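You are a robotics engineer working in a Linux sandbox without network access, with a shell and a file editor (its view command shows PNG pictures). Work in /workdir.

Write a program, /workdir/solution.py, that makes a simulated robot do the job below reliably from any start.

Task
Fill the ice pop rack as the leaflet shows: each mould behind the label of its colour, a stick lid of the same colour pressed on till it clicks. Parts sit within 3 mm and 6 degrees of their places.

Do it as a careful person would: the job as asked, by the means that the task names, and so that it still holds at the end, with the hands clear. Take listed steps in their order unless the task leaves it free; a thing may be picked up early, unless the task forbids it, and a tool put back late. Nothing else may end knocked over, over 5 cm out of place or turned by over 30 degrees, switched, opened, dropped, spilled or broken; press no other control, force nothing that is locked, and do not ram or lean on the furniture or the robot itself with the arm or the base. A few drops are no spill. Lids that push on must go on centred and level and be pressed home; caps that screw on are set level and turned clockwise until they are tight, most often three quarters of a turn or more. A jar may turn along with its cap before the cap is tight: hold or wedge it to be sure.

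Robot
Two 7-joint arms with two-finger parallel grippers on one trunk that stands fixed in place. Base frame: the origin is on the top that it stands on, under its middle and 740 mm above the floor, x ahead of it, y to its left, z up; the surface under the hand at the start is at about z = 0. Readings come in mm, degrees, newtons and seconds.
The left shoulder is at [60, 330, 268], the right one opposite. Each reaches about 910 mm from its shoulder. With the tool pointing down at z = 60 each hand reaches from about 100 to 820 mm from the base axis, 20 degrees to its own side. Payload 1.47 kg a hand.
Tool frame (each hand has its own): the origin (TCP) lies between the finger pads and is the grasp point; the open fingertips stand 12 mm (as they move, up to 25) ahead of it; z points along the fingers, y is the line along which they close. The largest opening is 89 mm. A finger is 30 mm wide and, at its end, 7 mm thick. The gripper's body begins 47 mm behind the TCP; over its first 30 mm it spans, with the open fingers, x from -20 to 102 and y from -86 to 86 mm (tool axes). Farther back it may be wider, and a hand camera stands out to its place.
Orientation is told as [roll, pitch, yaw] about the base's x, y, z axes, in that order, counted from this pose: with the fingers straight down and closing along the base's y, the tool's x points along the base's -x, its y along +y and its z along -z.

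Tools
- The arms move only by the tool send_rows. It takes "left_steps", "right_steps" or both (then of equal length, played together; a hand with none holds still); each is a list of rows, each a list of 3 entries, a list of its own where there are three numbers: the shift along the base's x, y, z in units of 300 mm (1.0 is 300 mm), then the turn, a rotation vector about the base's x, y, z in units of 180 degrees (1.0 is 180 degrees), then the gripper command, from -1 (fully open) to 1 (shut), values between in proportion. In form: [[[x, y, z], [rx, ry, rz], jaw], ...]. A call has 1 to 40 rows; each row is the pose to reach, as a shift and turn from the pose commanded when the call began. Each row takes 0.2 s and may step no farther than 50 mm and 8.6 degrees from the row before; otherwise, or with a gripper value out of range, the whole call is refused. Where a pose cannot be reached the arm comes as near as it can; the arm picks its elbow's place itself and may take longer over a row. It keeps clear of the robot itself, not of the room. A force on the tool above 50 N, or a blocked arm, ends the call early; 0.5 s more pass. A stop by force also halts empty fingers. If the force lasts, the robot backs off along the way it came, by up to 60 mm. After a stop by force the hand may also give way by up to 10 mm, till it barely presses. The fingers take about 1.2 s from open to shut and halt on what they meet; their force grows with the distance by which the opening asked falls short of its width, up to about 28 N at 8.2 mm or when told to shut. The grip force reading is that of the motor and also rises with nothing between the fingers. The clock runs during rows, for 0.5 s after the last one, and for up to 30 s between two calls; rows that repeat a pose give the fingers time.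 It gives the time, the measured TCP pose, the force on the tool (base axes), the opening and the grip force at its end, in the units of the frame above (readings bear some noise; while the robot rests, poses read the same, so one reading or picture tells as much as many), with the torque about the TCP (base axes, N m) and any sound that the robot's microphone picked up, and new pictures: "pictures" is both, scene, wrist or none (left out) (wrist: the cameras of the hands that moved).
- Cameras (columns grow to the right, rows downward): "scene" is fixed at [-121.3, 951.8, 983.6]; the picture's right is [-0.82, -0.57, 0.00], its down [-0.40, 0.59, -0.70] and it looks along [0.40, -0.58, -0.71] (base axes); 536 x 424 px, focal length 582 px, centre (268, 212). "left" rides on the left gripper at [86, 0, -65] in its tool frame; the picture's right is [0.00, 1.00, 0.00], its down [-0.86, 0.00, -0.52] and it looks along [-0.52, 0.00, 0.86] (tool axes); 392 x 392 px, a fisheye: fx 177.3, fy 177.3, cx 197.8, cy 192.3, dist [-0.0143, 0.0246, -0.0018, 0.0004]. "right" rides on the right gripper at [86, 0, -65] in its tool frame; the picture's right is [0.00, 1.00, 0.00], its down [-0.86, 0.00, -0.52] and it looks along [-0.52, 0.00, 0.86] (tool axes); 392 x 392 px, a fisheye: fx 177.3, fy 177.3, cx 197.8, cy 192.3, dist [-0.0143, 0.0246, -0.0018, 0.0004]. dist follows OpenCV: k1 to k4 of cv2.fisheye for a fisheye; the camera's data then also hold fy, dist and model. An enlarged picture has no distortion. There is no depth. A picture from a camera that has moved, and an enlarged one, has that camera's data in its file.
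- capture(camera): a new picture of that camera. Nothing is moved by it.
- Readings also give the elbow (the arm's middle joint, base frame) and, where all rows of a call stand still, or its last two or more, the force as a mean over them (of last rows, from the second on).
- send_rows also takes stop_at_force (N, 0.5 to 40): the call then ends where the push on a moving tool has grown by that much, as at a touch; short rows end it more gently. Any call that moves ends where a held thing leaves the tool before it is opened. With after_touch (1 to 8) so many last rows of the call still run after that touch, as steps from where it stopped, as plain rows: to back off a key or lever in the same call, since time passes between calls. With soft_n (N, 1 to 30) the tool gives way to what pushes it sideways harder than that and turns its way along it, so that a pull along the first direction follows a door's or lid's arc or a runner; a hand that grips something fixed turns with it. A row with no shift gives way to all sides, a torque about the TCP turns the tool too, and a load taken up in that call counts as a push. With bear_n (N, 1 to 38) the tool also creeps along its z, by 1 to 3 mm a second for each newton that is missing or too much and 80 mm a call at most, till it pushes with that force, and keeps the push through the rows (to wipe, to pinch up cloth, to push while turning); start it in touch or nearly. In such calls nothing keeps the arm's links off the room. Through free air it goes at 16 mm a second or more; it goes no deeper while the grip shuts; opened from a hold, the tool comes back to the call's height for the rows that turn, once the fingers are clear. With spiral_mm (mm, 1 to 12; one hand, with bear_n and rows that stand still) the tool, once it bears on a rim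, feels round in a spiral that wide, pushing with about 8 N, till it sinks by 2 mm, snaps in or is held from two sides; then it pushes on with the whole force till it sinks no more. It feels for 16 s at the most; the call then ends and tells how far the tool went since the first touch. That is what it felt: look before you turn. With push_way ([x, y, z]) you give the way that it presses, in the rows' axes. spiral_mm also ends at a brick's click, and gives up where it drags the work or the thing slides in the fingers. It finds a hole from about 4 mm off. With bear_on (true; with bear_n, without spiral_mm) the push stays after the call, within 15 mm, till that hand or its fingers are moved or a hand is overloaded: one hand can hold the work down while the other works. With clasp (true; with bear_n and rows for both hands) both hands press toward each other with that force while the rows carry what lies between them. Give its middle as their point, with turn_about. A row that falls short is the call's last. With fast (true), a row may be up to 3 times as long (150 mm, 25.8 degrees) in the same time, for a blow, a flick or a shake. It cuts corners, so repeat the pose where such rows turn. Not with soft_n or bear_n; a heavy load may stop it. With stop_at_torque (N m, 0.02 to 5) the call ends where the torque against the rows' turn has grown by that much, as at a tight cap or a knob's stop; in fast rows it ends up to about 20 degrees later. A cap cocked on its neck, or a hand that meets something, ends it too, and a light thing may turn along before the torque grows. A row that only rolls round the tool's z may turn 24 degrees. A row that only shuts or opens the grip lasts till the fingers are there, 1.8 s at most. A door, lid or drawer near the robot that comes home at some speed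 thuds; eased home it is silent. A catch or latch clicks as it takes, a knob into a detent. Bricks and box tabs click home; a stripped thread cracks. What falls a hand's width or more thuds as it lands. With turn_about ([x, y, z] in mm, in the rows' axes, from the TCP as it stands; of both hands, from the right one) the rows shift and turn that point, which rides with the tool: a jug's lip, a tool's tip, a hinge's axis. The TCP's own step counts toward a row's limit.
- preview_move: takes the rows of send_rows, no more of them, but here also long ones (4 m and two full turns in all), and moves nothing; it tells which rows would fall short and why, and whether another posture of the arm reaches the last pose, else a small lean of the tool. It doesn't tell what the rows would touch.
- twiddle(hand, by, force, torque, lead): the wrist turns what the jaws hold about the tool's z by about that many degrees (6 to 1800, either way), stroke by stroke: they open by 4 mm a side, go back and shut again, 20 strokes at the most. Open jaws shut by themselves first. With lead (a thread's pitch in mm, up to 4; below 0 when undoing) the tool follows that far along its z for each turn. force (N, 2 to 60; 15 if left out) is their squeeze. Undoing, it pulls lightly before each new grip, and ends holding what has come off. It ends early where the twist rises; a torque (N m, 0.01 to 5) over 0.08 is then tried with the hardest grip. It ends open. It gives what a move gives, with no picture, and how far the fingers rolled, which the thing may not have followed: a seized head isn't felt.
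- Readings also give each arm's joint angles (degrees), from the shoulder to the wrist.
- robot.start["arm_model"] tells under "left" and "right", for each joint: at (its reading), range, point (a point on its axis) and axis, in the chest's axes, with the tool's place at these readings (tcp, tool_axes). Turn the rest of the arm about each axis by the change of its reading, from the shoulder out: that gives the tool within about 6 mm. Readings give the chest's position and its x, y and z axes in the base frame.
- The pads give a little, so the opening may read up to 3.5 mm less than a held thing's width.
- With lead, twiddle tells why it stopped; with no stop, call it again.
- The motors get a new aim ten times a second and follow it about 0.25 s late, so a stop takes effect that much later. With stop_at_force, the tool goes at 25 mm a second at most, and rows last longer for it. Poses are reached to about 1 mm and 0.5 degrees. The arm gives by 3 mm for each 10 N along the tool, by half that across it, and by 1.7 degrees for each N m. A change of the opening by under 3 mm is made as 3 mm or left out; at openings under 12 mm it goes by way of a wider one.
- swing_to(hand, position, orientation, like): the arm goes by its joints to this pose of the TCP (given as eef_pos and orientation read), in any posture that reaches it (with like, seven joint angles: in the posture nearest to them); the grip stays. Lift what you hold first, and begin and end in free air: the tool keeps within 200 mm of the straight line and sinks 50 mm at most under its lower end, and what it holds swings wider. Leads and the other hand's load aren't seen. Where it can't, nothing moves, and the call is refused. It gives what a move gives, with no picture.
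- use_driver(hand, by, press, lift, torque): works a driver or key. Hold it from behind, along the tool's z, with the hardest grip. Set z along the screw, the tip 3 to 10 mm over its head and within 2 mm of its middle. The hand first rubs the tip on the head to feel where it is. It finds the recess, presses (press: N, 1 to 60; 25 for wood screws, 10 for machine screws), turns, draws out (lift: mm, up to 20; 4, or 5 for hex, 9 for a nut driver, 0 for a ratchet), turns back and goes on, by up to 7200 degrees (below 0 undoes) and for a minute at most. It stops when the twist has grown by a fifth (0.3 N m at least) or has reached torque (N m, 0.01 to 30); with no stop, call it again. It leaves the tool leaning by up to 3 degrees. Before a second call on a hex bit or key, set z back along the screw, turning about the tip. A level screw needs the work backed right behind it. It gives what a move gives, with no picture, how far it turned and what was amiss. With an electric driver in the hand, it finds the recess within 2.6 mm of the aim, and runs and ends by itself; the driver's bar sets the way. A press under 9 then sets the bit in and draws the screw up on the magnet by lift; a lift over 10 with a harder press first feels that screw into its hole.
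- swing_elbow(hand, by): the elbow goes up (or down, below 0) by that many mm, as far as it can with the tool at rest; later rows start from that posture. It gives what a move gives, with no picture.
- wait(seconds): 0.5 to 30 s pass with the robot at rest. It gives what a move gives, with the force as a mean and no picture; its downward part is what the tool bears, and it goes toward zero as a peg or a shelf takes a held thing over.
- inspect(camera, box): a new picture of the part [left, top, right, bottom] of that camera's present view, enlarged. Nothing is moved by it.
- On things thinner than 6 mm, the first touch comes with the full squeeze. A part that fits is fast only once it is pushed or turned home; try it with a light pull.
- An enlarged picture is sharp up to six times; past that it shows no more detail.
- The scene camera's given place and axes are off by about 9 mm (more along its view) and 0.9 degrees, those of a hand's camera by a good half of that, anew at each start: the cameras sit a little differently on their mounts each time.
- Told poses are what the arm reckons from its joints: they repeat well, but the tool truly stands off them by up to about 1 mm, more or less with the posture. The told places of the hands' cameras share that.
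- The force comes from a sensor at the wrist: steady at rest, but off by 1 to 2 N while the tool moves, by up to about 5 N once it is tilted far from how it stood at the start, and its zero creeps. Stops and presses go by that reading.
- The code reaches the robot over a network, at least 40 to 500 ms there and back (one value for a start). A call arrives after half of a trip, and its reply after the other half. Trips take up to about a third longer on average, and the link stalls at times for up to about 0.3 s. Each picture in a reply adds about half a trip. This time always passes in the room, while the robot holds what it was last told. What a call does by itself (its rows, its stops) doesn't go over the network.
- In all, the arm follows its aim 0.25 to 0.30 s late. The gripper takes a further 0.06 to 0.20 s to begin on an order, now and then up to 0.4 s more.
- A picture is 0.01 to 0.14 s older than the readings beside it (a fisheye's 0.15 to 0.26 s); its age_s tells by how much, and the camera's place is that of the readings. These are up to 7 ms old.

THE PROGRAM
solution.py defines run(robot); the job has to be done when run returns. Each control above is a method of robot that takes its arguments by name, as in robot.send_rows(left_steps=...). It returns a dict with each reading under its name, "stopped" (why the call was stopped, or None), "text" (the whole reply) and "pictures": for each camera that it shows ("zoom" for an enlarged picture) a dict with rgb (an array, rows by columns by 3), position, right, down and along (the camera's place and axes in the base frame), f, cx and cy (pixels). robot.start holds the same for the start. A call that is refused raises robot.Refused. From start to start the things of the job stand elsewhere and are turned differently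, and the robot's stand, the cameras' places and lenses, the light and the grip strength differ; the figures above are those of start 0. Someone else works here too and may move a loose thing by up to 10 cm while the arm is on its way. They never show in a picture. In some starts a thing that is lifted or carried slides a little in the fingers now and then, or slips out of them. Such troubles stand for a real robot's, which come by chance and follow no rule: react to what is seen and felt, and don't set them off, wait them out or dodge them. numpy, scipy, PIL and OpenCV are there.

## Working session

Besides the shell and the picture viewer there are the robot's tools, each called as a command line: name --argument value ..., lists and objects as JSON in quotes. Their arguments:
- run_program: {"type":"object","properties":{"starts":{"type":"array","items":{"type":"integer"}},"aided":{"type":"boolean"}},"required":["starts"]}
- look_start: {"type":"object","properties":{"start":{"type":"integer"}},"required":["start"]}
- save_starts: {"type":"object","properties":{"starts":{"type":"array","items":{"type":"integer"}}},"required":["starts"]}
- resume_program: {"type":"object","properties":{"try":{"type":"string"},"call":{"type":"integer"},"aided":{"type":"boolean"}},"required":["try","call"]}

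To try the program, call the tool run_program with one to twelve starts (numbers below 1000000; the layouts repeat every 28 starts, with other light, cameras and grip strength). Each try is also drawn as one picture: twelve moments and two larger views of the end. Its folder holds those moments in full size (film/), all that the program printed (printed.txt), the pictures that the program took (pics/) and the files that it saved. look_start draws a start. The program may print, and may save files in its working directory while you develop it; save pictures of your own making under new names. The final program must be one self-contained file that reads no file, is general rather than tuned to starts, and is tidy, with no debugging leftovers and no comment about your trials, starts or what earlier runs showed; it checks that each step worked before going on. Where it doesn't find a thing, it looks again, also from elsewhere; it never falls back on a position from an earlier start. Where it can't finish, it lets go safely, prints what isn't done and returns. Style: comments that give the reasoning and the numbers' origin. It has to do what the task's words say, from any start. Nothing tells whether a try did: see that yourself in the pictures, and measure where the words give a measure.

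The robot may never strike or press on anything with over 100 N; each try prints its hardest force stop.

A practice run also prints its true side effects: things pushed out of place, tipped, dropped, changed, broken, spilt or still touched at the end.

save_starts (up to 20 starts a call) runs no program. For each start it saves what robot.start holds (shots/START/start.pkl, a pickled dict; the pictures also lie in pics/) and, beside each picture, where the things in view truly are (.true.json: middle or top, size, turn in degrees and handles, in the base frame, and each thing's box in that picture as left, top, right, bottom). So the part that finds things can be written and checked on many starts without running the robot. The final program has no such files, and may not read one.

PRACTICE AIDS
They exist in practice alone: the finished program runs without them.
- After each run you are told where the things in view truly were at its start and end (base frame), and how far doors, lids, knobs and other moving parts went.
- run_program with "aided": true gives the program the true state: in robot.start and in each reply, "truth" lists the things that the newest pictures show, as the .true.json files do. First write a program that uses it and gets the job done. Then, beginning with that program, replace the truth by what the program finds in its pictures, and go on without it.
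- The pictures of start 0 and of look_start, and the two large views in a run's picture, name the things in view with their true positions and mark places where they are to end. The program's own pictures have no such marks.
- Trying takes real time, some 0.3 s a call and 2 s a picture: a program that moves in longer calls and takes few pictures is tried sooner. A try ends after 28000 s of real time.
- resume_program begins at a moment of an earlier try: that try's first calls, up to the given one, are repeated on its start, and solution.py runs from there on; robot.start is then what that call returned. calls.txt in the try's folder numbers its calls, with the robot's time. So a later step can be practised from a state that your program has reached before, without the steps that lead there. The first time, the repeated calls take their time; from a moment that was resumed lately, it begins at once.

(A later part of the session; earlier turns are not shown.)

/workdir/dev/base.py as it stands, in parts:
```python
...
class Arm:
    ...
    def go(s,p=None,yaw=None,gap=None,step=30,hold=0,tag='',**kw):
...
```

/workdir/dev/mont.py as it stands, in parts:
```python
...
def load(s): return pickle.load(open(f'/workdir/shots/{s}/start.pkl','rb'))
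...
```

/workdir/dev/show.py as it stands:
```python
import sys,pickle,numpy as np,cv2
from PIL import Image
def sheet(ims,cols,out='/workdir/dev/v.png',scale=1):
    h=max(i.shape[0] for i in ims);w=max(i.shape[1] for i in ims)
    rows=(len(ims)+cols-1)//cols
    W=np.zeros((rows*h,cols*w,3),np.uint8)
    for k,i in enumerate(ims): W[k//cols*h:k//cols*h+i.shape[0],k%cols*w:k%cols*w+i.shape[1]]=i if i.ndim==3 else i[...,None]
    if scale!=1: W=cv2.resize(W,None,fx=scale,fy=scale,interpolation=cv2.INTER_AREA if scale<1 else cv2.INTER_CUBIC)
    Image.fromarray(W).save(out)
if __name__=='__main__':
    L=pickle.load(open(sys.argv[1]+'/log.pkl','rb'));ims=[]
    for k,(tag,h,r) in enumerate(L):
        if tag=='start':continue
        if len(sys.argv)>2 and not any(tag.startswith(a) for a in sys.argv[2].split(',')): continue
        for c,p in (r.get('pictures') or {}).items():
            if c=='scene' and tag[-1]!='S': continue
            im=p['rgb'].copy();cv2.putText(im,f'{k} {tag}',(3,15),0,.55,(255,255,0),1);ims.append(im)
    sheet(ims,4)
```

```bash
cd /workdir; cat > dev/pp.py <<'E'
import sys,re
for l in open(sys.argv[1]):
    l=l.rstrip()
    if 'stops so far' in l and l.count("', '")==0: continue
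    l=re.sub(r' q=\[.*?\]','',l); l=l.replace(' stop=None','').replace("'size': [44.0, 44.0, 68.0], ",'').replace("'size': [47.0, 47.0, 87.0], ",'').replace("'",'').replace(', ',',')
    l=re.sub(r' T=\[.*?\]','',l);l=re.sub(r' (left|right) \[.*?\] \S+','',l);l=re.sub('name: |centre: |ice pop |foot_top_','',l)
    print(l[:230])
E
python3 dev/pp.py runs/005_start2/printed.txt > /tmp/o.txt; grep -n "lhover" /tmp/o.txt | head -1; sed -n 3,32p /tmp/o.txt; echo ...; sed -n 68,135p /tmp/o.txt
```

```text
88:lhover t=137.2 p=[243.2,-312.3,150.0] o=[0.1,-0.1,-92.7] F=[0.0,0.1,0.1] gap=30.1 gf=0.0
mhover t=8.9 p=[423.9,279.7,150.0] o=[0.0,-0.1,89.7] F=[0.2,-0.1,0.0] gap=61.9 gf=0.0
mdown t=10.8 p=[424.4,279.9,72.8] o=[0.0,-0.1,89.7] F=[0.0,0.3,0.0] gap=61.9 gf=0.2
mgrip t=13.3 p=[424.5,279.9,73.3] o=[0.0,-0.1,89.7] F=[0.0,0.2,0.3] gap=40.9 gf=25.7
mup t=15.1 p=[423.9,279.7,165.1] o=[0.0,-0.1,89.7] F=[-0.1,-0.2,-0.1] gap=40.9 gf=25.6
   truth {white mould,[424.0,280.0,126.0],yaw: -107.0,tilt: 0,z: [92.0,160.0]}
mover t=18.2 p=[348.6,77.8,139.7] o=[0.0,0.1,90.0] F=[0.0,-0.2,0.0] gap=40.9 gf=25.8
   truth {white mould,[348.0,78.0,101.0],yaw: -107.0,tilt: 0,z: [66.0,135.0]}
min t=20.1 p=[348.8,77.9,89.9] o=[0.0,0.0,90.0] F=[-0.2,0.1,-0.1] gap=40.9 gf=25.7
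mseat t=22.3 p=[349.3,77.6,82.4] o=[0.0,0.0,90.0] F=[-0.1,0.3,0.6] gap=40.9 gf=25.9 stop=stopped in row 6 (left hand): the force on the tool changed by as much as was asked; the commanded pose now lies on the rows line,as far alon
      ["stopped in row 6 (left hand): the force on the tool changed by as much as was asked; the commanded pose now lies on the rows line,as far along as the tool got"]
   truth {white mould,[349.0,78.0,43.0],yaw: -107.0,tilt: 0,z: [9.0,77.0]}
mopen t=24.1 p=[349.3,77.5,82.4] o=[0.0,0.0,90.0] F=[0.2,-0.1,0.1] gap=57.7 gf=0.0
mdone t=25.8 p=[348.4,78.4,150.4] o=[0.0,0.1,90.0] F=[-0.1,0.0,0.0] gap=57.7 gf=0.1
   truth {white mould,[349.0,78.0,43.0],yaw: -107.0,tilt: 0,z: [9.0,77.0]}
mhover t=28.3 p=[278.6,187.4,149.5] o=[0.0,0.0,90.0] F=[0.0,-0.1,0.0] gap=61.6 gf=0.2
mdown t=30.2 p=[278.2,187.2,72.9] o=[0.0,0.0,90.0] F=[-0.2,0.0,-0.1] gap=61.6 gf=0.1
mgrip t=32.6 p=[278.2,187.2,73.2] o=[0.0,0.0,90.0] F=[-0.1,0.0,0.5] gap=42.0 gf=26.2
mup t=34.5 p=[278.3,187.7,165.0] o=[0.0,0.0,90.0] F=[-0.1,0.4,-0.2] gap=42.0 gf=25.7
   truth {purple mould,[278.0,187.0,126.0],yaw: -86.0,tilt: 0,z: [92.0,160.0]}
mover t=37.4 p=[348.4,-0.0,139.9] o=[0.0,0.0,90.0] F=[0.0,0.2,-0.2] gap=42.0 gf=26.1
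   truth {purple mould,[348.0,0.0,101.0],yaw: -85.0,tilt: 2,z: [67.0,136.0]}
min t=39.3 p=[348.9,0.0,89.5] o=[0.1,0.0,90.0] F=[-0.1,0.1,-0.5] gap=42.0 gf=26.0
mseat t=41.6 p=[349.3,-0.1,82.2] o=[0.0,0.0,90.0] F=[0.0,0.0,0.4] gap=42.0 gf=25.6 stop=stopped in row 7 (left hand): the force on the tool changed by as much as was asked; the commanded pose now lies on the rows line,as far along
      ["stopped in row 7 (left hand): the force on the tool changed by as much as was asked; the commanded pose now lies on the rows line,as far along as the tool got"]
   truth {purple mould,[349.0,0.0,44.0],yaw: -85.0,tilt: 2,z: [9.0,78.0]}
mopen t=43.3 p=[349.0,0.7,82.0] o=[0.0,0.0,90.0] F=[-0.2,0.2,0.0] gap=57.7 gf=0.1
mdone t=45.0 p=[348.1,0.8,150.1] o=[0.0,0.0,90.0] F=[0.0,0.1,-0.2] gap=57.7 gf=0.0
   truth {purple mould,[348.0,1.0,43.0],yaw: -85.0,tilt: 0,z: [9.0,77.0]}
mhover t=48.5 p=[188.5,235.7,149.7] o=[0.0,0.0,90.0] F=[0.1,0.1,-0.2] gap=61.6 gf=0.0
mdown t=51.1 p=[188.5,236.0,73.4] o=[0.0,0.0,90.0] F=[-0.1,0.2,-0.4] gap=61.6 gf=0.1
...
      ["stopped in row 6 (left hand): the force on the tool changed by as much as was asked; the commanded pose now lies on the rows line,as far along as the tool got"]
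   truth {purple mould,[271.0,1.0,44.0],yaw: -111.0,tilt: 2,z: [8.0,79.0]}
mopen t=105.2 p=[270.6,0.6,82.3] o=[0.0,0.0,90.0] F=[-0.3,-0.1,-0.1] gap=58.4 gf=0.0
mdone t=107.0 p=[270.9,0.7,149.7] o=[0.0,0.0,90.0] F=[-0.2,0.0,-0.1] gap=58.4 gf=0.2
   truth {purple mould,[271.0,1.0,43.0],yaw: -110.0,tilt: 0,z: [9.0,77.0]}
mhover t=111.2 p=[286.2,384.7,149.8] o=[0.0,0.0,90.0] F=[-0.1,0.1,0.0] gap=62.3 gf=0.1
mdown t=113.0 p=[286.0,384.8,72.9] o=[0.1,-0.1,90.0] F=[-0.1,-0.1,0.2] gap=62.3 gf=0.0
mgrip t=115.4 p=[286.0,384.7,73.3] o=[0.0,-0.1,90.0] F=[0.0,-0.1,0.5] gap=42.0 gf=27.3
mup t=117.3 p=[286.4,384.1,165.4] o=[0.1,-0.1,90.0] F=[-0.1,-0.2,0.0] gap=42.0 gf=26.6
   truth {orange mould,[286.0,383.0,126.0],yaw: -120.0,tilt: 0,z: [92.0,160.0]}
mover t=122.0 p=[270.9,-77.4,140.2] o=[0.0,0.0,90.0] F=[-0.3,0.1,-0.3] gap=42.0 gf=26.5
   truth {orange mould,[271.0,-49.0,116.0],yaw: -135.0,tilt: 56,z: [72.0,160.0]}
min t=124.0 p=[270.2,-77.1,91.1] o=[0.0,-0.2,89.9] F=[-0.4,-0.7,2.8] gap=42.0 gf=26.8
mseat t=127.1 p=[270.4,-78.2,73.5] o=[0.0,-0.1,90.0] F=[-0.1,-2.1,1.6] gap=42.0 gf=27.3 stop=stopped in row 10 (left hand): the force on the tool changed by as much as was asked; the commanded pose now lies on the rows line,as far
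      ["stopped in row 10 (left hand): the force on the tool changed by as much as was asked; the commanded pose now lies on the rows line,as far along as the tool got"]
   truth {orange mould,[270.0,-48.0,83.0],yaw: 144.0,tilt: 114,z: [42.0,124.0]}
mopen t=128.8 p=[270.6,-77.4,73.2] o=[0.0,-0.2,90.0] F=[-0.1,-0.1,0.0] gap=57.7 gf=0.0
mdone t=130.5 p=[271.2,-76.7,149.8] o=[0.0,-0.1,90.0] F=[-0.1,-0.3,-0.2] gap=57.7 gf=0.0
   truth {orange mould,[268.0,-59.0,72.0],yaw: 112.0,tilt: 123,z: [33.0,112.0]}
 t=134.7 p=[300.2,331.2,249.4] o=[0.0,-0.1,90.1] F=[-0.1,-0.2,-0.3] gap=57.7 gf=0.1
lhover t=137.2 p=[243.2,-312.3,150.0] o=[0.1,-0.1,-92.7] F=[0.0,0.1,0.1] gap=30.1 gf=0.0
ldown t=139.2 p=[243.0,-313.0,85.0] o=[0.1,-0.1,-92.7] F=[-0.2,0.0,0.3] gap=30.1 gf=0.1
lgrip t=141.1 p=[243.0,-313.0,85.0] o=[0.1,-0.1,-92.7] F=[-0.2,0.0,0.3] gap=6.6 gf=27.5
lup t=142.9 p=[243.0,-313.0,205.0] o=[0.1,-0.1,-92.7] F=[0.2,0.1,-0.1] gap=6.6 gf=27.8
   truth {white stick lid,[243.0,-313.0,171.0],yaw: -93.0,tilt: 0,z: [127.0,214.0]}
 t=146.8 p=[349.0,79.1,205.4] o=[0.1,0.0,-89.9] F=[0.5,0.2,0.0] gap=6.6 gf=28.0
lover t=148.6 p=[349.4,77.9,165.4] o=[0.3,-0.1,-89.9] F=[-0.1,0.0,0.1] gap=6.6 gf=27.9
   truth {white stick lid,[349.0,78.0,131.0],yaw: -90.0,tilt: 0,z: [87.0,174.0]}
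lin t=150.6 p=[349.2,77.9,117.9] o=[0.3,-0.1,-89.9] F=[0.1,-0.1,0.1] gap=6.6 gf=27.9
ltouch t=154.0 p=[349.5,78.4,109.4] o=[0.2,-0.1,-89.9] F=[0.1,0.1,1.0] gap=6.6 gf=27.5 stop=stopped in row 12 (right hand): the force on the tool changed by as much as was asked; the commanded pose now lies on the rows line,as far
      ["stopped in row 12 (right hand): the force on the tool changed by as much as was asked; the commanded pose now lies on the rows line,as far along as the tool got"]
   truth {white stick lid,[350.0,78.0,75.0],yaw: -90.0,tilt: 0,z: [31.0,118.0]}
press8 t=156.1 p=[350.0,79.1,109.0] o=[0.3,0.0,-89.8] F=[-1.0,-1.0,7.1] gap=6.6 gf=27.8
press14 t=158.1 p=[350.2,79.6,108.8] o=[0.3,0.0,-89.8] F=[-2.7,-3.2,13.8] gap=6.6 gf=27.8
press20 t=160.0 p=[349.6,79.5,107.7] o=[0.2,-0.2,-89.9] F=[-5.2,-6.4,20.2] gap=6.6 gf=27.5
      [heard: snap]
press26 t=161.9 p=[349.6,79.8,107.7] o=[0.1,-0.2,-89.9] F=[-6.9,-8.6,25.9] gap=6.6 gf=28.3
press32 t=163.8 p=[349.8,80.2,107.5] o=[0.0,-0.2,-89.9] F=[-8.7,-11.7,31.7] gap=6.6 gf=27.4
press38 t=165.7 p=[350.1,80.6,107.0] o=[0.0,0.3,-89.9] F=[-9.0,-12.0,36.2] gap=7.3 gf=27.8
   truth {white stick lid,[350.0,80.0,73.0],yaw: -90.0,tilt: 2,z: [29.0,118.0]}
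lopen t=168.6 p=[349.7,80.5,106.9] o=[-0.1,0.3,-90.0] F=[0.1,0.1,0.4] gap=30.1 gf=0.0
ldone t=170.2 p=[348.7,75.7,144.4] o=[0.1,-0.1,-90.0] F=[0.0,0.2,0.2] gap=30.1 gf=0.2
   truth {white stick lid,[349.0,78.0,74.0],yaw: -90.0,tilt: 0,z: [30.0,117.0]}
lhover t=174.5 p=[317.1,-319.3,129.5] o=[0.3,-0.1,-93.0] F=[0.0,0.2,0.2] gap=30.1 gf=0.0
ldown t=176.3 p=[321.5,-319.4,82.1] o=[-0.1,0.1,-93.0] F=[-10.9,-2.6,44.2] gap=33.6 gf=10.8
lgrip t=177.9 p=[321.4,-319.4,82.9] o=[-0.2,0.1,-92.9] F=[-0.1,0.1,0.4] gap=7.3 gf=18.7 stop=stopped in row 1 (right hand): the force on the tool passed its limit at 54 N (the readings are from after the stop); the commanded pose 
      [stops so far: 1,the hardest at 54 N,stopped in row 1 (right hand): the force on the tool passed its limit at 54 N (the readings are from after the stop); the commanded pose is now the measured one]
lup t=180.0 p=[317.3,-316.4,204.6] o=[-0.1,0.0,-92.9] F=[0.0,0.1,-0.1] gap=6.6 gf=27.4
   truth {purple stick lid,[318.0,-314.0,172.0],yaw: -93.0,tilt: 0,z: [129.0,216.0]}
 t=183.3 p=[348.6,0.2,204.4] o=[-0.1,0.0,-90.0] F=[0.1,0.5,0.1] gap=6.6 gf=27.9
lover t=185.0 p=[349.1,-0.3,164.6] o=[-0.1,0.0,-90.0] F=[0.2,-0.1,0.0] gap=6.6 gf=27.8
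   truth {purple stick lid,[349.0,2.0,132.0],yaw: -90.0,tilt: 0,z: [89.0,176.0]}
lin t=186.9 p=[348.6,-0.0,117.5] o=[-0.1,0.0,-90.0] F=[0.2,0.1,0.2] gap=6.6 gf=27.6
ltouch t=190.4 p=[349.2,-0.5,107.7] o=[-0.1,-0.1,-90.0] F=[0.0,-0.7,0.7] gap=6.6 gf=28.4 stop=stopped in row 13 (right hand): the force on the tool changed by as much as was asked; the commanded pose now lies on the rows line,as f
   truth {purple stick lid,[349.0,2.0,75.0],yaw: -90.0,tilt: 0,z: [32.0,119.0]}
press8 t=192.4 p=[349.6,-0.0,106.9] o=[-0.2,-0.2,-90.1] F=[-1.2,-4.1,7.3] gap=6.6 gf=27.8
press14 t=194.3 p=[349.6,-0.8,105.7] o=[-0.2,-0.3,-90.1] F=[-3.4,-6.5,13.6] gap=6.6 gf=27.7
      [heard: snap,stops so far: 1,the hardest at 54 N]
press20 t=196.3 p=[349.8,-0.7,105.6] o=[-0.3,-0.4,-90.1] F=[-5.7,-9.0,20.2] gap=6.6 gf=27.9
press26 t=198.3 p=[349.9,-0.6,105.6] o=[-0.4,-0.4,-90.0] F=[-7.5,-11.0,25.0] gap=6.6 gf=28.2
press32 t=200.2 p=[349.9,-0.7,105.6] o=[-0.3,-0.3,-90.1] F=[-8.4,-12.5,30.9] gap=6.6 gf=27.7
press38 t=202.0 p=[350.0,-0.6,105.5] o=[-0.3,-0.4,-90.1] F=[-10.0,-14.7,36.6] gap=6.6 gf=28.1
   truth {purple stick lid,[350.0,2.0,73.0],yaw: -90.0,tilt: 1,z: [29.0,117.0]}
lopen t=205.0 p=[349.7,-0.9,106.1] o=[-0.3,-0.4,-90.1] F=[0.2,0.3,0.7] gap=30.1 gf=0.1
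ldone t=206.7 p=[347.3,0.3,147.2] o=[-0.1,0.3,-90.0] F=[0.0,0.1,-0.3] gap=30.1 gf=0.0
   truth {purple stick lid,[349.0,1.0,74.0],yaw: -90.0,tilt: 0,z: [30.0,117.0]}
lhover t=209.6 p=[247.8,-182.4,132.3] o=[-0.3,0.0,-92.7] F=[0.1,0.1,0.3] gap=30.1 gf=0.1
ldown t=211.5 p=[252.3,-179.6,81.8] o=[-0.3,0.2,-92.7] F=[-5.9,-4.8,36.0] gap=32.5 gf=7.1
```

```bash
cd /workdir; python3 - <<'E'
import pickle
L=pickle.load(open('runs/005_start2/log.pkl','rb'))
n=0
for tag,h,r in L:
    if tag=='press20' and n==0:
        n=1;print(r['text']);print([k for k in r if not k.startswith(('left','right'))], r.get('heard'))
E
grep -E "^(ltouch|press|lover|lopen|ldone)|snap|truth" /tmp/o.txt | tail -62 | grep -v -E "press(26|32|38)" | cut -c1-120 | head -38; grep -n "" runs/005_start2/calls.txt | sed -n 52,72p | cut -c1-100 | tr '\n' ';'
```

```text
clock: 160.0
left_eef_pos: [300.2, 330.8, 249.5]
left_orientation: [0.0, -0.2, 90.0]
left_wrist_force: [-0.2, -0.2, -0.1]
left_mean force: [-0.04, -0.35, -0.26]
left_wrist_torque: [0.03, -0.03, -0.01]
left_finger_gap: 57.7
left_finger_force: 0.0
left_joint angles: [77.5, -82.5, -42.5, 147.0, -44.5, 106.9, -35.1]
left_elbow: [33.0, 616.1, 344.9]
right_eef_pos: [349.6, 79.5, 107.7]
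right_orientation: [0.2, -0.2, -89.9]
right_wrist_force: [-5.2, -6.4, 20.2]
right_mean force: [-4.47, -5.6, 18.71]
right_wrist_torque: [-0.35, 0.22, -0.02]
right_finger_gap: 6.6
right_finger_force: 27.5
right_joint angles: [60.3, 15.0, -5.8, 119.2, 1.8, 45.9, -36.6]
right_elbow: [127.1, -223.0, 536.9]
right joints allow a turn about the tool's z of: [250.0, -150.0]
chest position: [-0.1, 0.1, 268.0]
chest axes: [[1.0, 0.0, 0.0002], [0.0, 1.0, 0.0001], [-0.0002, -0.0001, 1.0]]
heard: snap
['stopped', 'text', 'clock', 'chest position', 'chest axes', 'heard', 'truth', 'pictures'] snap
lover t=219.7 p=[347.4,-77.2,147.3] o=[0.0,-0.1,-89.8] F=[-0.2,-0.2,0.2] gap=7.3 gf=28.4
   truth {orange stick lid,[347.0,-79.0,115.0],yaw: -89.0,tilt: 0,z: [72.0,159.0]}
      [heard: snap,stops so far: 1,the hardest at 54 N]
ltouch t=223.1 p=[348.6,-76.5,106.0] o=[0.2,0.0,-89.9] F=[0.3,-0.1,1.0] gap=7.3 gf=28.0 stop=stopped in row 3 (right han
   truth {orange stick lid,[349.0,-78.0,74.0],yaw: -90.0,tilt: 0,z: [30.0,117.0]}
press8 t=225.2 p=[348.6,-76.4,106.0] o=[0.2,0.1,-89.8] F=[-0.6,-1.6,8.2] gap=7.3 gf=27.8
press14 t=227.1 p=[349.0,-76.2,106.0] o=[0.1,0.1,-89.8] F=[-3.6,-1.6,12.6] gap=7.3 gf=28.0
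press20 t=229.1 p=[349.4,-75.8,105.9] o=[0.2,0.1,-89.8] F=[-3.9,-2.9,18.1] gap=7.3 gf=28.0
   truth {orange stick lid,[350.0,-77.0,74.0],yaw: -90.0,tilt: 0,z: [30.0,117.0]}
lopen t=237.3 p=[349.8,-75.5,105.9] o=[0.1,0.0,-89.8] F=[0.0,-0.1,0.7] gap=30.1 gf=0.1
ldone t=238.8 p=[346.8,-79.9,146.6] o=[0.1,0.0,-89.8] F=[-0.1,-0.1,0.2] gap=30.1 gf=0.2
   truth {orange stick lid,[350.0,-77.0,74.0],yaw: -90.0,tilt: 0,z: [30.0,117.0]}
   truth {white stick lid,[322.0,-187.0,155.0],yaw: -92.0,tilt: 0,z: [111.0,198.0]}
lover t=251.8 p=[268.6,75.9,146.4] o=[-0.1,-0.2,-90.0] F=[-0.1,-0.1,-0.1] gap=7.3 gf=28.2
   truth {white stick lid,[269.0,77.0,114.0],yaw: -90.0,tilt: 0,z: [70.0,158.0]}
ltouch t=255.2 p=[270.4,77.9,106.3] o=[0.5,-0.1,-90.1] F=[1.8,-1.6,-0.3] gap=6.6 gf=28.3 stop=stopped in row 3 (right ha
      [heard: snap,stops so far: 1,the hardest at 54 N,"stopped in row 3 (right hand): the force on the tool changed by 
   truth {white stick lid,[271.0,79.0,74.0],yaw: -90.0,tilt: 0,z: [30.0,118.0]}
press8 t=257.2 p=[270.4,77.9,106.0] o=[0.5,0.1,-90.1] F=[1.8,-2.6,7.6] gap=6.6 gf=27.6
press14 t=259.1 p=[270.6,78.1,105.8] o=[0.5,0.0,-90.1] F=[0.5,-4.8,13.8] gap=6.6 gf=27.5
press20 t=261.0 p=[270.7,78.2,105.8] o=[0.4,0.0,-90.1] F=[-0.8,-7.5,19.8] gap=6.6 gf=28.4
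   truth {white stick lid,[271.0,80.0,73.0],yaw: -90.0,tilt: 1,z: [29.0,117.0]}
lopen t=270.0 p=[270.7,78.6,106.3] o=[0.3,-0.4,-90.1] F=[-0.3,0.0,0.5] gap=30.1 gf=0.0
ldone t=271.5 p=[269.1,76.4,147.3] o=[0.1,0.1,-90.1] F=[0.0,0.0,0.0] gap=30.1 gf=0.1
   truth {white stick lid,[271.0,79.0,74.0],yaw: -90.0,tilt: 0,z: [30.0,117.0]}
   truth {purple stick lid,[244.0,-253.0,154.0],yaw: -92.0,tilt: 0,z: [110.0,198.0]}
lover t=286.0 p=[268.4,-0.9,146.8] o=[-0.2,0.0,-89.7] F=[0.0,-0.1,-0.1] gap=7.3 gf=28.3
   truth {purple stick lid,[268.0,-4.0,114.0],yaw: -89.0,tilt: 0,z: [71.0,158.0]}
      [heard: snap,stops so far: 2,the hardest at 55 N,stopped in row 4 (right hand): the force on the tool passed its l
ltouch t=289.6 p=[270.0,3.4,105.9] o=[0.0,0.1,-89.7] F=[0.5,-0.5,0.9] gap=7.3 gf=27.4 stop=stopped in row 3 (right hand)
   truth {purple stick lid,[270.0,0.0,74.0],yaw: -90.0,tilt: 0,z: [30.0,117.0]}
press8 t=291.6 p=[270.5,3.9,105.8] o=[0.0,0.1,-89.7] F=[0.0,-2.0,6.6] gap=7.3 gf=28.4
press14 t=293.5 p=[270.9,4.6,105.7] o=[0.1,0.0,-89.8] F=[0.2,-3.6,12.1] gap=7.3 gf=27.9
press20 t=295.5 p=[271.1,4.9,105.6] o=[0.1,-0.1,-89.8] F=[-1.7,-6.5,19.2] gap=7.3 gf=27.5
   truth {purple stick lid,[271.0,2.0,73.0],yaw: -90.0,tilt: 0,z: [29.0,117.0]}
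lopen t=304.4 p=[271.1,5.0,106.0] o=[0.0,-0.4,-89.8] F=[-0.1,0.1,0.7] gap=30.1 gf=0.4
ldone t=305.9 p=[269.3,-1.5,147.6] o=[-0.2,0.1,-89.8] F=[0.0,0.2,0.0] gap=30.1 gf=0.0
   truth {purple stick lid,[271.0,1.0,74.0],yaw: -90.0,tilt: 0,z: [30.0,117.0]}
52:52 122.0 s send_rows;53:53 124.0 s send_rows;54:54 127.1 s send_rows;55:55 128.8 s send_rows;56:56 130.5 s send_rows;57:57 134.7 s send_rows;58:58 137.2 s send_rows;59:59 139.2 s send_rows;60:60 141.1 s send_rows;61:61 142.9 s send_rows;62:62 146.8 s send_rows;63:63 148.6 s send_rows;64:64 150.6 s send_rows;65:65 154.0 s send_rows;66:66 156.1 s send_rows;67:67 158.1 s send_rows;68:68 160.0 s send_rows;69:69 161.9 s send_rows;70:70 163.8 s send_rows;71:71 165.7 s send_rows;72:72 166.1 s capture;
```

```bash
cd /workdir/dev; python3 - <<'E'
import pickle,cv2
from show import sheet
L=pickle.load(open('../runs/005_start2/log.pkl','rb'))
ims=[]
def get(t,k): return [r for tag,h,r in L if tag==t][k]
for t,k in [('mhover',0),('mdown',0),('mup',0),('mover',0),('mover',4),('mover',5),('mdone',4),('lover',0),('lover',1),('ltouch',1),('ldone',1),('lover',3)]:
    im=list(get(t,k)['pictures'].values())[0]['rgb'][60:340,60:340].copy();cv2.putText(im,t,(3,15),0,.55,(255,255,0),1);ims.append(im)
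sheet(ims,4,scale=1.2)
E
```

```text
(no output)
```

View /workdir/dev/v.png

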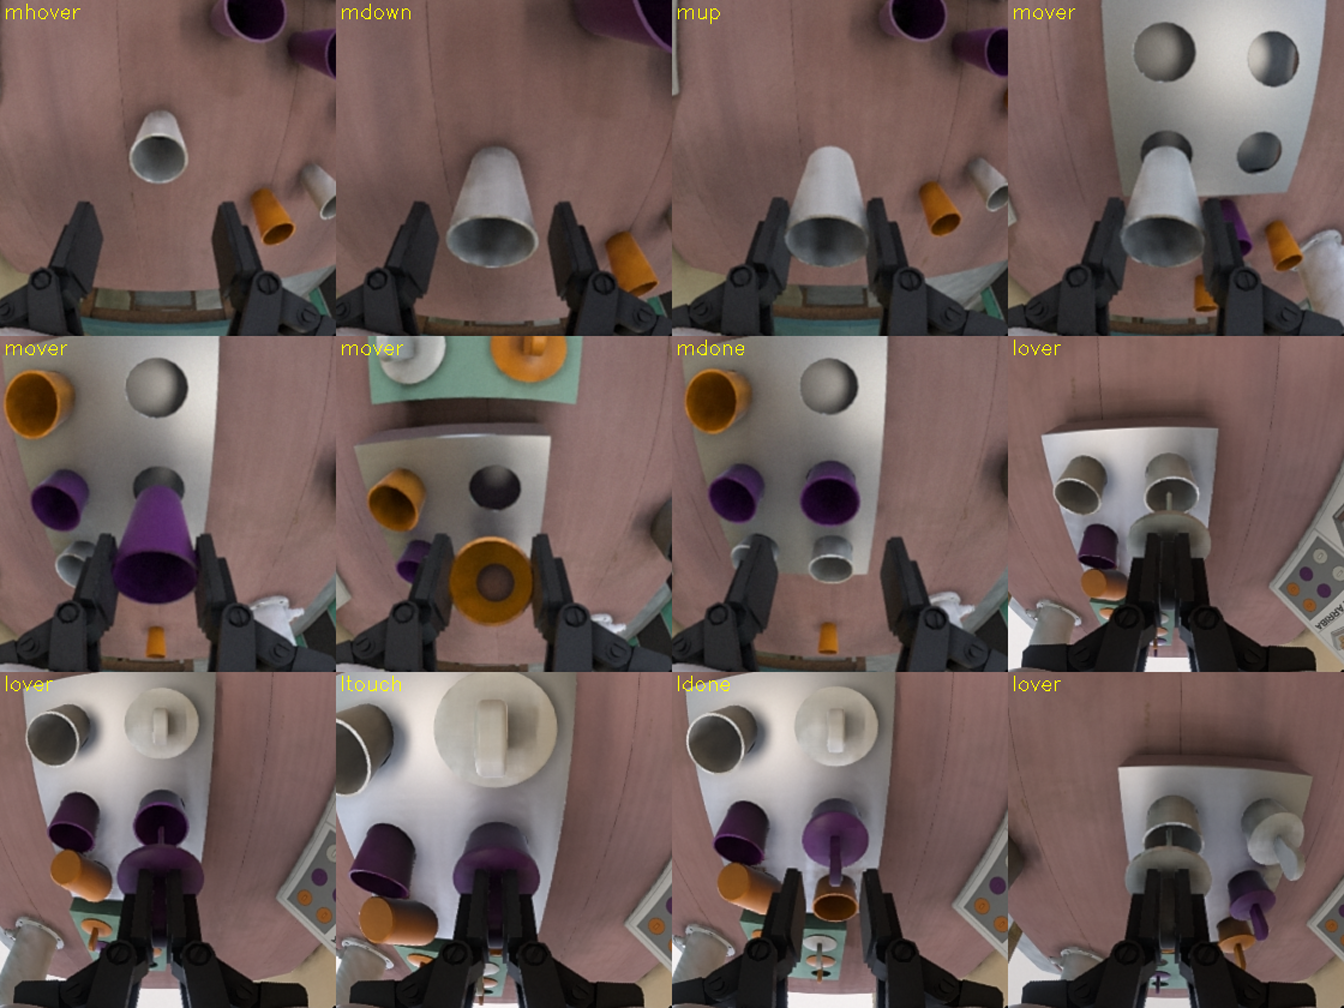

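```bash
cd /workdir; cat dev/base.py > solution.py; cat >> solution.py <<'E'
def prev(robot,A,wps):
    rows=[[list((np.array(p,float)-A.p)/300),[0,0,(y-A.yaw)/180],0.] for p,y in wps]
    r=robot.preview_move(**{A.h+'_steps':rows})
    return r
def run(robot):
    L=Arm(robot,'left');R=Arm(robot,'right')
    R.go([300,-330,280],-90)
    L.go([330,280,250],120)
    r=prev(robot,L,[([143,263,170],140),([143,263,73],140)])
    print(r)
    for tx,ty in [(143,263),(170,384),(170,291),(112,121),(166,469),(150,330),(130,330),(100,220),(100,60)]:
        phi=np.degrees(np.arctan2(ty-330,tx-60))
        for dy in(-90,-45,0,45,90):
            y=180+phi+dy
            mid=(120+y)/2
            r=prev(robot,L,[([300,280,250],mid),([tx,ty,170],y),([tx,ty,73],y),([tx,ty,170],y)])
            print((tx,ty),round(np.hypot(tx-60,ty-330)),dy,r['text'].replace('\n',' | ')[:330])
    L.go([350,500,300],150)
    for tx,ty in [(143,263),(170,384),(170,291)]:
        for y in(-180,-120,-60,0):
            r=prev(robot,R,[([350,0,250],(y-90)/2),([tx,ty,170],y),([tx,ty,73],y),([tx,ty,170],y)])
            print('R',(tx,ty),y,r['text'].replace('\n',' | ')[:330])
E
```

```text
(no output)
```

run_program --starts '[8]'

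```text
start 8: the program ran to its end; ended at 26 s after 61 calls; force stops 0; side effects: none; picture: runs/006_start8/film.png
truly, at the start (base frame, mm): white ice pop mould middle [439.0, 178.0, 34.0], turned -51.0 degrees; white ice pop mould middle [143.0, 263.0, 34.0], turned 72.0 degrees; purple ice pop mould middle [246.0, 166.0, 34.0], turned -94.0 degrees; purple ice pop mould middle [434.0, 88.0, 34.0], turned -75.0 degrees; orange ice pop mould middle [320.0, 201.0, 34.0], turned -74.0 degrees; orange ice pop mould middle [267.0, 284.0, 34.0], turned -68.0 degrees; white stick lid middle [176.0, -391.0, 51.0], turned -105.0 degrees; white stick lid middle [283.0, -286.0, 51.0], turned -105.0 degrees; purple stick lid middle [249.0, -411.0, 51.0], turned -105.0 degrees; purple stick lid middle [193.0, -328.0, 51.0], turned -105.0 degrees; orange stick lid middle [211.0, -266.0, 51.0], turned -105.0 degrees; orange stick lid middle [266.0, -348.0, 51.0], turned -105.0 degrees; stick drainer middle [230.0, -338.0, 27.0], turned -105.0 degrees; leaflet middle [684.0, 12.0, 133.0], turned -88.0 degrees; ice pop rack middle [310.0, -50.0, 25.0], turned -90.0 degrees
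truly, at the end (base frame, mm): white ice pop mould middle [439.0, 178.0, 34.0], turned -51.0 degrees; white ice pop mould middle [143.0, 263.0, 34.0], turned 72.0 degrees; purple ice pop mould middle [246.0, 166.0, 34.0], turned -94.0 degrees; purple ice pop mould middle [434.0, 88.0, 34.0], turned -75.0 degrees; orange ice pop mould middle [320.0, 201.0, 34.0], turned -74.0 degrees; orange ice pop mould middle [267.0, 284.0, 34.0], turned -68.0 degrees; white stick lid middle [176.0, -391.0, 51.0], turned -105.0 degrees; white stick lid middle [283.0, -286.0, 51.0], turned -105.0 degrees; purple stick lid middle [249.0, -411.0, 51.0], turned -105.0 degrees; purple stick lid middle [193.0, -328.0, 51.0], turned -105.0 degrees; orange stick lid middle [211.0, -266.0, 51.0], turned -105.0 degrees; orange stick lid middle [266.0, -348.0, 51.0], turned -105.0 degrees; stick drainer middle [230.0, -338.0, 27.0], turned -105.0 degrees; ice pop rack middle [310.0, -50.0, 25.0], turned -90.0 degrees
 short: row 1, 2, 3, 4 (row 1: the arm would meet the robot's body; short by 319.0 mm and 43.0 degrees; no clear posture reaches the last pose from here)
R (143, 263) -120 right hand would fall short: row 1, 2, 3, 4 (row 1: the arm would meet the robot's body; short by 314.0 mm and 14.0 degrees; no clear posture reaches the last pose from here)
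R (143, 263) -60 right hand would fall short: row 1, 2, 3, 4 (row 1: the arm would meet the robot's body; short by 305.0 mm and 14.0 degrees; no clear posture reaches the last pose from here)
R (143, 263) 0 right hand would fall short: row 1, 2, 3, 4 (row 1: the arm would meet the robot's body; short by 289.0 mm and 39.0 degrees; no clear posture reaches the last pose from here)
R (170, 384) -180 right hand would fall short: row 1, 2, 3, 4 (row 1: the arm would meet the robot's body; short by 319.0 mm and 43.0 degrees; no clear posture reaches the last pose from here; it does with the tool turned by [21.0, 21.0, 0.0] degrees about the base axes)
R (170, 384) -120 right hand would fall short: row 1, 2, 3, 4 (row 1: the arm would meet the robot's body; short by 314.0 mm and 14.0 degrees; no clear posture reaches the last pose from here; it does with the tool turned by [14.0, 4.0, 0.0] degrees about the base axes)
R (170, 384) -60 right hand would fall short: row 1, 2, 3, 4 (row 1: the arm would meet the robot's body; short by 305.0 mm and 14.0 degrees; no clear posture reaches the last pose from here)
R (170, 384) 0 right hand would fall short: row 1, 2, 3, 4 (row 1: the arm would meet the robot's body; short by 289.0 mm and 39.0 degrees; no clear posture reaches the last pose from here)
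R (170, 291) -180 right hand would fall short: row 1, 2, 3, 4 (row 1: the arm would meet the robot's body; short by 319.0 mm and 43.0 degrees; no clear posture reaches the last pose from here; it does with the tool turned by [0.0, 30.0, 0.0] degrees about the base axes)
R (170, 291) -120 right hand would fall short: row 1, 2, 3, 4 (row 1: the arm would meet the robot's body; short by 314.0 mm and 14.0 degrees; no clear posture reaches the last pose from here)
R (170, 291) -60 right hand would fall short: row 1, 2, 3, 4 (row 1: the arm would meet the robot's body; short by 305.0 mm and 14.0 degrees; no clear posture reaches the last pose from here)
R (170, 291) 0 right hand would fall short: row 1, 2, 3, 4 (row 1: the arm would meet the robot's body; short by 289.0 mm and 39.0 degrees; no clear posture reaches the last pose from here)
```

```bash
cd /workdir; grep -v "^R " runs/006_start8/printed.txt | sed 's/left hand would fall short/SHORT/; s/ degrees//g; s/no clear posture reaches the last pose from here/nopost/; s/about the base axes//' | cut -c1-300 | awk 'NR<=3 || NR%1==0' | cut -c1-230 | head -50
```

```text
 right [ 300. -330.  280.] -90 t=3.1 p=[300.0, -330.3, 280.0] o=[0.1, -0.2, -90.0] F=[-0.2, -0.1, 0.2] T=[0.01, -0.02, 0.0] gap=88.8 gf=0.1 q=[-129.1, -111.4, 24.0, 135.1, 48.1, 148.9, 175.3] stop=None
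 left [330. 280. 250.] 120 t=6.9 p=[329.6, 280.2, 249.5] o=[-0.3, 0.2, 120.0] F=[-0.3, -0.6, -0.1] T=[0.08, -0.05, 0.0] gap=88.8 gf=0.1 q=[2.0, -41.5, 6.8, 148.3, 4.7, 72.7, -54.2] stop=None
{'stopped': None, 'text': "SHORT: row 1, 2 (row 1: the arm would meet the robot's body; short by 29.0 mm and 3.0; nopost; it does with the tool turned by [10.0, 11.0, 0.0] )", 'left hand would fall short': "row 1, 2 (row 1: the ar
(143, 263) 107 -90 SHORT: row 2, 3, 4 (row 2: the arm would meet the robot's body; short by 71.0 mm and 14.0; nopost)
(143, 263) 107 -45 SHORT: row 2, 3, 4 (row 2: the arm would meet the robot's body; short by 22.0 mm and 1.0; nopost; it does with the tool turned by [19.0, 23.0, 0.0] )
(143, 263) 107 0 SHORT: row 2, 3, 4 (row 2: the arm would meet the robot's body; short by 33.0 mm and 2.0; nopost; it does with the tool turned by [9.0, 12.0, 0.0] )
(143, 263) 107 45 SHORT: row 2, 3, 4 (row 2: the arm would meet the robot's body; short by 22.0 mm and 4.0; nopost)
(143, 263) 107 90 SHORT: row 2, 3, 4 (row 2: the arm would meet the robot's body; short by 50.0 mm and 16.0; nopost)
(170, 384) 123 -90 SHORT: row 2, 3, 4 (row 2: the arm would meet the robot's body; short by 49.0 mm and 0.0; nopost; it does with the tool turned by [-13.0, 27.0, 0.0] )
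(170, 384) 123 -45 SHORT: row 3 (row 3: joint 2, 4 at its end (1 is at the shoulder); short by 46.0 mm and 0.0; another posture of the arm reaches the last pose)
(170, 384) 123 0 SHORT: row 2, 3, 4 (row 2: the arm would meet the robot's body; short by 8.0 mm and 2.0; nopost; it does with the tool turned by [13.0, 7.0, 0.0] )
(170, 384) 123 45 SHORT: row 3 (row 3: joint 2, 4 at its end (1 is at the shoulder); short by 45.0 mm and 0.0; another posture of the arm reaches the last pose)
(170, 384) 123 90 SHORT: row 2, 3, 4 (row 2: the arm would meet the robot's body; short by 58.0 mm and 28.0; nopost; it does with the tool turned by [-13.0, 27.0, 0.0] )
(170, 291) 117 -90 SHORT: row 2, 3, 4 (row 2: the arm would meet the robot's body; short by 47.0 mm and 7.0; nopost)
(170, 291) 117 -45 SHORT: row 2, 3, 4 (row 2: the arm would meet the robot's body; short by 10.0 mm and 0.0; nopost; it does with the tool turned by [-6.0, 14.0, 0.0] )
(170, 291) 117 0 SHORT: row 2, 3, 4 (row 2: the arm would meet the robot's body; short by 16.0 mm and 2.0; nopost; it does with the tool turned by [-6.0, 14.0, 0.0] )
(170, 291) 117 45 SHORT: row 3, 4 (row 3: the arm would meet the robot's body; short by 76.0 mm and 0.0; nopost; it does with the tool turned by [14.0, 6.0, 0.0] )
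(170, 291) 117 90 SHORT: row 2, 3, 4 (row 2: the arm would meet the robot's body; short by 32.0 mm and 13.0; nopost)
(112, 121) 215 -90 every row is in reach
(112, 121) 215 -45 every row is in reach
(112, 121) 215 0 every row is in reach
(112, 121) 215 45 every row is in reach
(112, 121) 215 90 every row is in reach
(166, 469) 175 -90 every row is in reach
(166, 469) 175 -45 every row is in reach
(166, 469) 175 0 every row is in reach
(166, 469) 175 45 every row is in reach
(166, 469) 175 90 every row is in reach
(150, 330) 90 -90 SHORT: row 2, 3, 4 (row 2: the arm would meet the robot's body; short by 68.0 mm and 6.0; nopost)
(150, 330) 90 -45 SHORT: row 2, 3, 4 (row 2: the arm would meet the robot's body; short by 44.0 mm and 2.0; nopost)
(150, 330) 90 0 SHORT: row 2, 3, 4 (row 2: the arm would meet the robot's body; short by 42.0 mm and 7.0; nopost; it does with the tool turned by [-21.0, 21.0, 0.0] )
(150, 330) 90 45 SHORT: row 2, 3, 4 (row 2: the arm would meet the robot's body; short by 33.0 mm and 10.0; nopost)
(150, 330) 90 90 SHORT: row 2, 3, 4 (row 2: the arm would meet the robot's body; short by 62.0 mm and 26.0; nopost)
(130, 330) 70 -90 SHORT: row 2, 3, 4 (row 2: the arm would meet the robot's body; short by 85.0 mm and 7.0; nopost)
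(130, 330) 70 -45 SHORT: row 2, 3, 4 (row 2: the arm would meet the robot's body; short by 65.0 mm and 3.0; nopost)
(130, 330) 70 0 SHORT: row 2, 3, 4 (row 2: the arm would meet the robot's body; short by 61.0 mm and 10.0; nopost)
(130, 330) 70 45 SHORT: row 2, 3, 4 (row 2: the arm would meet the robot's body; short by 56.0 mm and 15.0; nopost)
(130, 330) 70 90 SHORT: row 2, 3, 4 (row 2: the arm would meet the robot's body; short by 81.0 mm and 31.0; nopost)
(100, 220) 117 -90 SHORT: row 2, 3, 4 (row 2: the arm would meet the robot's body; short by 87.0 mm and 20.0; nopost)
(100, 220) 117 -45 SHORT: row 2, 3, 4 (row 2: the arm would meet the robot's body; short by 67.0 mm and 9.0; nopost; it does with the tool turned by [14.0, 5.0, 0.0] )
(100, 220) 117 0 SHORT: row 2, 3, 4 (row 2: the arm would meet the robot's body; short by 45.0 mm and 1.0; nopost; it does with the tool turned by [6.0, 14.0, 0.0] )
(100, 220) 117 45 SHORT: row 2, 3, 4 (row 2: the arm would meet the robot's body; short by 11.0 mm and 1.0; nopost; it does with the tool turned by [14.0, -6.0, 0.0] )
(100, 220) 117 90 SHORT: row 2, 3, 4 (row 2: the arm would meet the robot's body; short by 56.0 mm and 10.0; nopost)
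(100, 60) 273 -90 every row is in reach
(100, 60) 273 -45 every row is in reach
(100, 60) 273 0 every row is in reach
(100, 60) 273 45 every row is in reach
(100, 60) 273 90 every row is in reach
 left [350. 500. 300.] 150 t=22.4 p=[349.4, 500.9, 300.4] o=[0.2, 0.1, 149.8] F=[0.1, -0.4, 0.1] T=[0.07, 0.02, -0.01] gap=88.8 gf=0.1 q=[-16.5, -28.5, -11.3, 131.2, -5.3, 77.0, -55.4] stop=None
```

```bash
cd /workdir; cat > solution.py <<'E'
import numpy as np
from scipy.spatial.transform import Rotation as Rot
R0=np.diag([-1.,1.,-1.])
def TR(yaw,lean=0): return Rot.from_euler('xyz',[0,lean,yaw],degrees=True).as_matrix()@R0
class Arm:
    def __init__(s,robot,h):
        s.robot=robot;s.h=h;r=robot.start;s.sg=1 if h=='left' else -1
        s.p=np.array(r[h+'_eef_pos']);s.lean=0
        s.yaw=r[h+'_orientation'][2]+(360*s.sg if r[h+'_joint angles'][6]>0 else 0)
    def rows(s,wps,step,jaw):
        rows=[];a=np.r_[s.p,s.yaw,s.lean]
        for p,y,l in wps:
            b=np.r_[p,y,l];n=int(max(1,np.ceil(np.linalg.norm(b[:3]-a[:3])/(step*45)),np.ceil(np.linalg.norm(b[3:]-a[3:])/(8.4*step))))
            for i in range(n):
                c=a+(b-a)*(i+1)/n
                rows.append([list((c[:3]-s.p)/300),list(Rot.from_matrix(TR(*c[3:])@TR(s.yaw,s.lean).T).as_rotvec()/np.pi),jaw])
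            a=b
        return rows
    def go(s,p,y,l=0,jaw=-1):
        a=np.r_[s.p,s.yaw,s.lean];b=np.r_[p,y,l];k=int(abs(y-s.yaw)//170+1)
        for i in range(k):
            c=a+(b-a)*(i+1)/k
            r=s.robot.send_rows(**{s.h+'_steps':s.rows([(c[:3],c[3],c[4])],1,jaw)});s.p=c[:3];s.yaw=c[3];s.lean=c[4]
        print(s.h,r[s.h+'_eef_pos'],r[s.h+'_orientation'],r[s.h+'_joint angles'],r[s.h+'_elbow'])
    def prev(s,wps,jaw):
        r=s.robot.preview_move(**{s.h+'_steps':s.rows(wps,10,jaw)})
        t=r['text']
        if 'every row' in t: return 'OK'
        import re
        m=re.search(r'short: row ([\d, ]+) \(row \d+: (.*?); short by ([\d.]+)',t)
        return (m.group(1).replace(', ','')+m.group(2).replace("the arm would meet the robot's body",'B').replace('joint ','J').split(' at its')[0].replace(', ','')+':'+m.group(3)[:-2]) if m else t
def run(robot):
    L=Arm(robot,'left');R=Arm(robot,'right')
    R.go([330,-330,280],-90)
    L.go([330,280,250],120)
    for tx,ty in [(143,263),(170,384),(150,330)]:
        phi=np.degrees(np.arctan2(ty-330,tx-60))
        for dy in(-60,-30,0,30,60):
            y=180+phi+dy;out=[]
            for l in(-10,-20,-30,-40):
                c=np.array([tx,ty,68.]);z=TR(y,l)[:,2];g=c-5*z
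                out.append(L.prev([(g-90*z,y,l),(g,y,l),(g+[0,0,90],y,l)],-.35))
            print((tx,ty),dy,out)
    R.go([330,-330,220],-90,0,.3)
    for tx,ty,ly in [(176,-391,-105),(109,-211,-98),(192,-321,-120),(194,-271,-86),(199,-384,-100),(207,-302,-87)]:
        for dy in(0,-90,-180):
            y=ly+dy;out=[]
            for l in(0,-10,-20,-30,10,20,30,40):
                if dy==-90 and l>0: continue
                c=np.array([tx,ty,80.]);z=TR(y,l)[:,2];g=c-5*z
                out.append(R.prev([(g-70*z,y,l),(g,y,l),(g+[0,0,100],y,l)],.35))
            print((tx,ty),dy,out)
E
```

```text
(no output)
```

run_program --starts '[8]'

```text
start 8: the program ran to its end; ended at 64 s after 184 calls; force stops 0; side effects: none; picture: runs/007_start8/film.png
truly, at the start (base frame, mm): white ice pop mould middle [439.0, 178.0, 34.0], turned -51.0 degrees; white ice pop mould middle [143.0, 263.0, 34.0], turned 72.0 degrees; purple ice pop mould middle [246.0, 166.0, 34.0], turned -94.0 degrees; purple ice pop mould middle [434.0, 88.0, 34.0], turned -75.0 degrees; orange ice pop mould middle [320.0, 201.0, 34.0], turned -74.0 degrees; orange ice pop mould middle [267.0, 284.0, 34.0], turned -68.0 degrees; white stick lid middle [176.0, -391.0, 51.0], turned -105.0 degrees; white stick lid middle [283.0, -286.0, 51.0], turned -105.0 degrees; purple stick lid middle [249.0, -411.0, 51.0], turned -105.0 degrees; purple stick lid middle [193.0, -328.0, 51.0], turned -105.0 degrees; orange stick lid middle [211.0, -266.0, 51.0], turned -105.0 degrees; orange stick lid middle [266.0, -348.0, 51.0], turned -105.0 degrees; stick drainer middle [230.0, -338.0, 27.0], turned -105.0 degrees; leaflet middle [684.0, 12.0, 133.0], turned -88.0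 degrees; ice pop rack middle [310.0, -50.0, 25.0], turned -90.0 degrees
truly, at the end (base frame, mm): white ice pop mould middle [439.0, 178.0, 34.0], turned -51.0 degrees; white ice pop mould middle [143.0, 263.0, 34.0], turned 72.0 degrees; purple ice pop mould middle [246.0, 166.0, 34.0], turned -94.0 degrees; purple ice pop mould middle [434.0, 88.0, 34.0], turned -75.0 degrees; orange ice pop mould middle [320.0, 201.0, 34.0], turned -74.0 degrees; orange ice pop mould middle [267.0, 284.0, 34.0], turned -68.0 degrees; white stick lid middle [176.0, -391.0, 51.0], turned -105.0 degrees; white stick lid middle [283.0, -286.0, 51.0], turned -105.0 degrees; purple stick lid middle [249.0, -411.0, 51.0], turned -105.0 degrees; purple stick lid middle [193.0, -328.0, 51.0], turned -105.0 degrees; orange stick lid middle [211.0, -266.0, 51.0], turned -105.0 degrees; orange stick lid middle [266.0, -348.0, 51.0], turned -105.0 degrees; stick drainer middle [230.0, -338.0, 27.0], turned -105.0 degrees; ice pop rack middle [310.0, -50.0, 25.0], turned -90.0 degrees
right [329.8, -330.5, 280.4] [0.0, -0.3, -90.0] [16.7, -43.2, -12.2, 143.6, -8.7, 79.1, -80.6] [-92.8, -387.0, 516.9]
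left [329.8, 280.6, 250.1] [-0.3, 0.2, 120.0] [1.9, -41.5, 6.8, 148.2, 4.7, 72.8, -54.3] [-94.9, 328.9, 522.1]
(143, 263) -60 ['23B:69', '23B:51', '23B:34', '23B:28']
(143, 263) -30 ['23J24:5', 'OK', 'OK', 'OK']
(143, 263) 0 ['3B:44', 'OK', 'OK', 'OK']
(143, 263) 30 ['23B:44', '2B:24', '2B:17', '2B:13']
(143, 263) 60 ['123B:6', '23B:65', '34B:45', '34B:37']
(170, 384) -60 ['23B:31', '23B:30', '23B:27', '23B:25']
(170, 384) -30 ['OK', 'OK', 'OK', 'OK']
(170, 384) 0 ['OK', 'OK', 'OK', 'OK']
(170, 384) 30 ['OK', 'OK', 'OK', 'OK']
(170, 384) 60 ['34B:29', '34B:27', '34B:24', '34B:18']
(150, 330) -60 ['123B:29', '123B:6', '23B:69', '23B:53']
(150, 330) -30 ['23B:66', '23B:30', '23B:28', '23B:27']
(150, 330) 0 ['23B:66', '3B:30', 'OK', 'OK']
(150, 330) 30 ['34B:68', '34B:37', '34B:28', '34B:27']
(150, 330) 60 ['234B:29', '234B:10', '34B:79', '34B:60']
right [330.1, -329.6, 220.0] [-0.1, -0.1, -90.1] [16.2, -42.1, -13.8, 152.7, -9.9, 69.0, -80.4] [-89.2, -386.1, 519.9]
(176, -391) 0 ['2B:42', '12B:11', '2B:53', '23B:59', '2B:34', 'OK', 'OK', 'OK']
(176, -391) -90 ['34J24:24', 'OK', 'OK', 'OK']
(176, -391) -180 ['345B:25', '345B:28', '345B:30', '345J24:34', '345B:22', '345B:20', '345B:17', '345J24:54']
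(109, -211) 0 ['2B:53', 'OK', 'OK', 'OK', '123B:55', '123B:70', '123B:84', '123B:97']
(109, -211) -90 ['234B:13', '3J24:8', 'OK', 'OK']
(109, -211) -180 ['345B:19', '345B:44', '345B:49', '345B:54', '345B:13', '45B:12', 'OK', 'OK']
(192, -321) 0 ['2J24:23', 'OK', 'OK', 'OK', '123B:5', '123B:21', '123B:31', '123B:35']
(192, -321) -90 ['3J24:23', 'OK', 'OK', 'OK']
(192, -321) -180 ['345B:15', '345B:17', '345B:25', '345B:29', '345B:12', 'OK', 'OK', 'OK']
(194, -271) 0 ['2J24:5', 'OK', 'OK', 'OK', '2J24:28', '2J24:30', '2B:54', '23B:57']
(194, -271) -90 ['3J24:5', 'OK', 'OK', 'OK']
(194, -271) -180 ['4J24:5', '4J24:28', '45B:44', '4B:54', 'OK', 'OK', 'OK', 'OK']
(199, -384) 0 ['OK', 'OK', 'OK', 'OK', 'OK', 'OK', 'OK', 'OK']
(199, -384) -90 ['OK', 'OK', 'OK', 'OK']
(199, -384) -180 ['345B:20', '345B:22', '345B:25', '345B:28', '345B:18', '345B:15', '4J27:4', '3J24:48']
(207, -302) 0 ['OK', 'OK', 'OK', 'OK', '2J24:8', 'OK', 'OK', 'OK']
(207, -302) -90 ['OK', 'OK', 'OK', 'OK']
(207, -302) -180 ['OK', '4J24:8', 'OK', 'OK', 'OK', 'OK', 'OK', 'OK']
```

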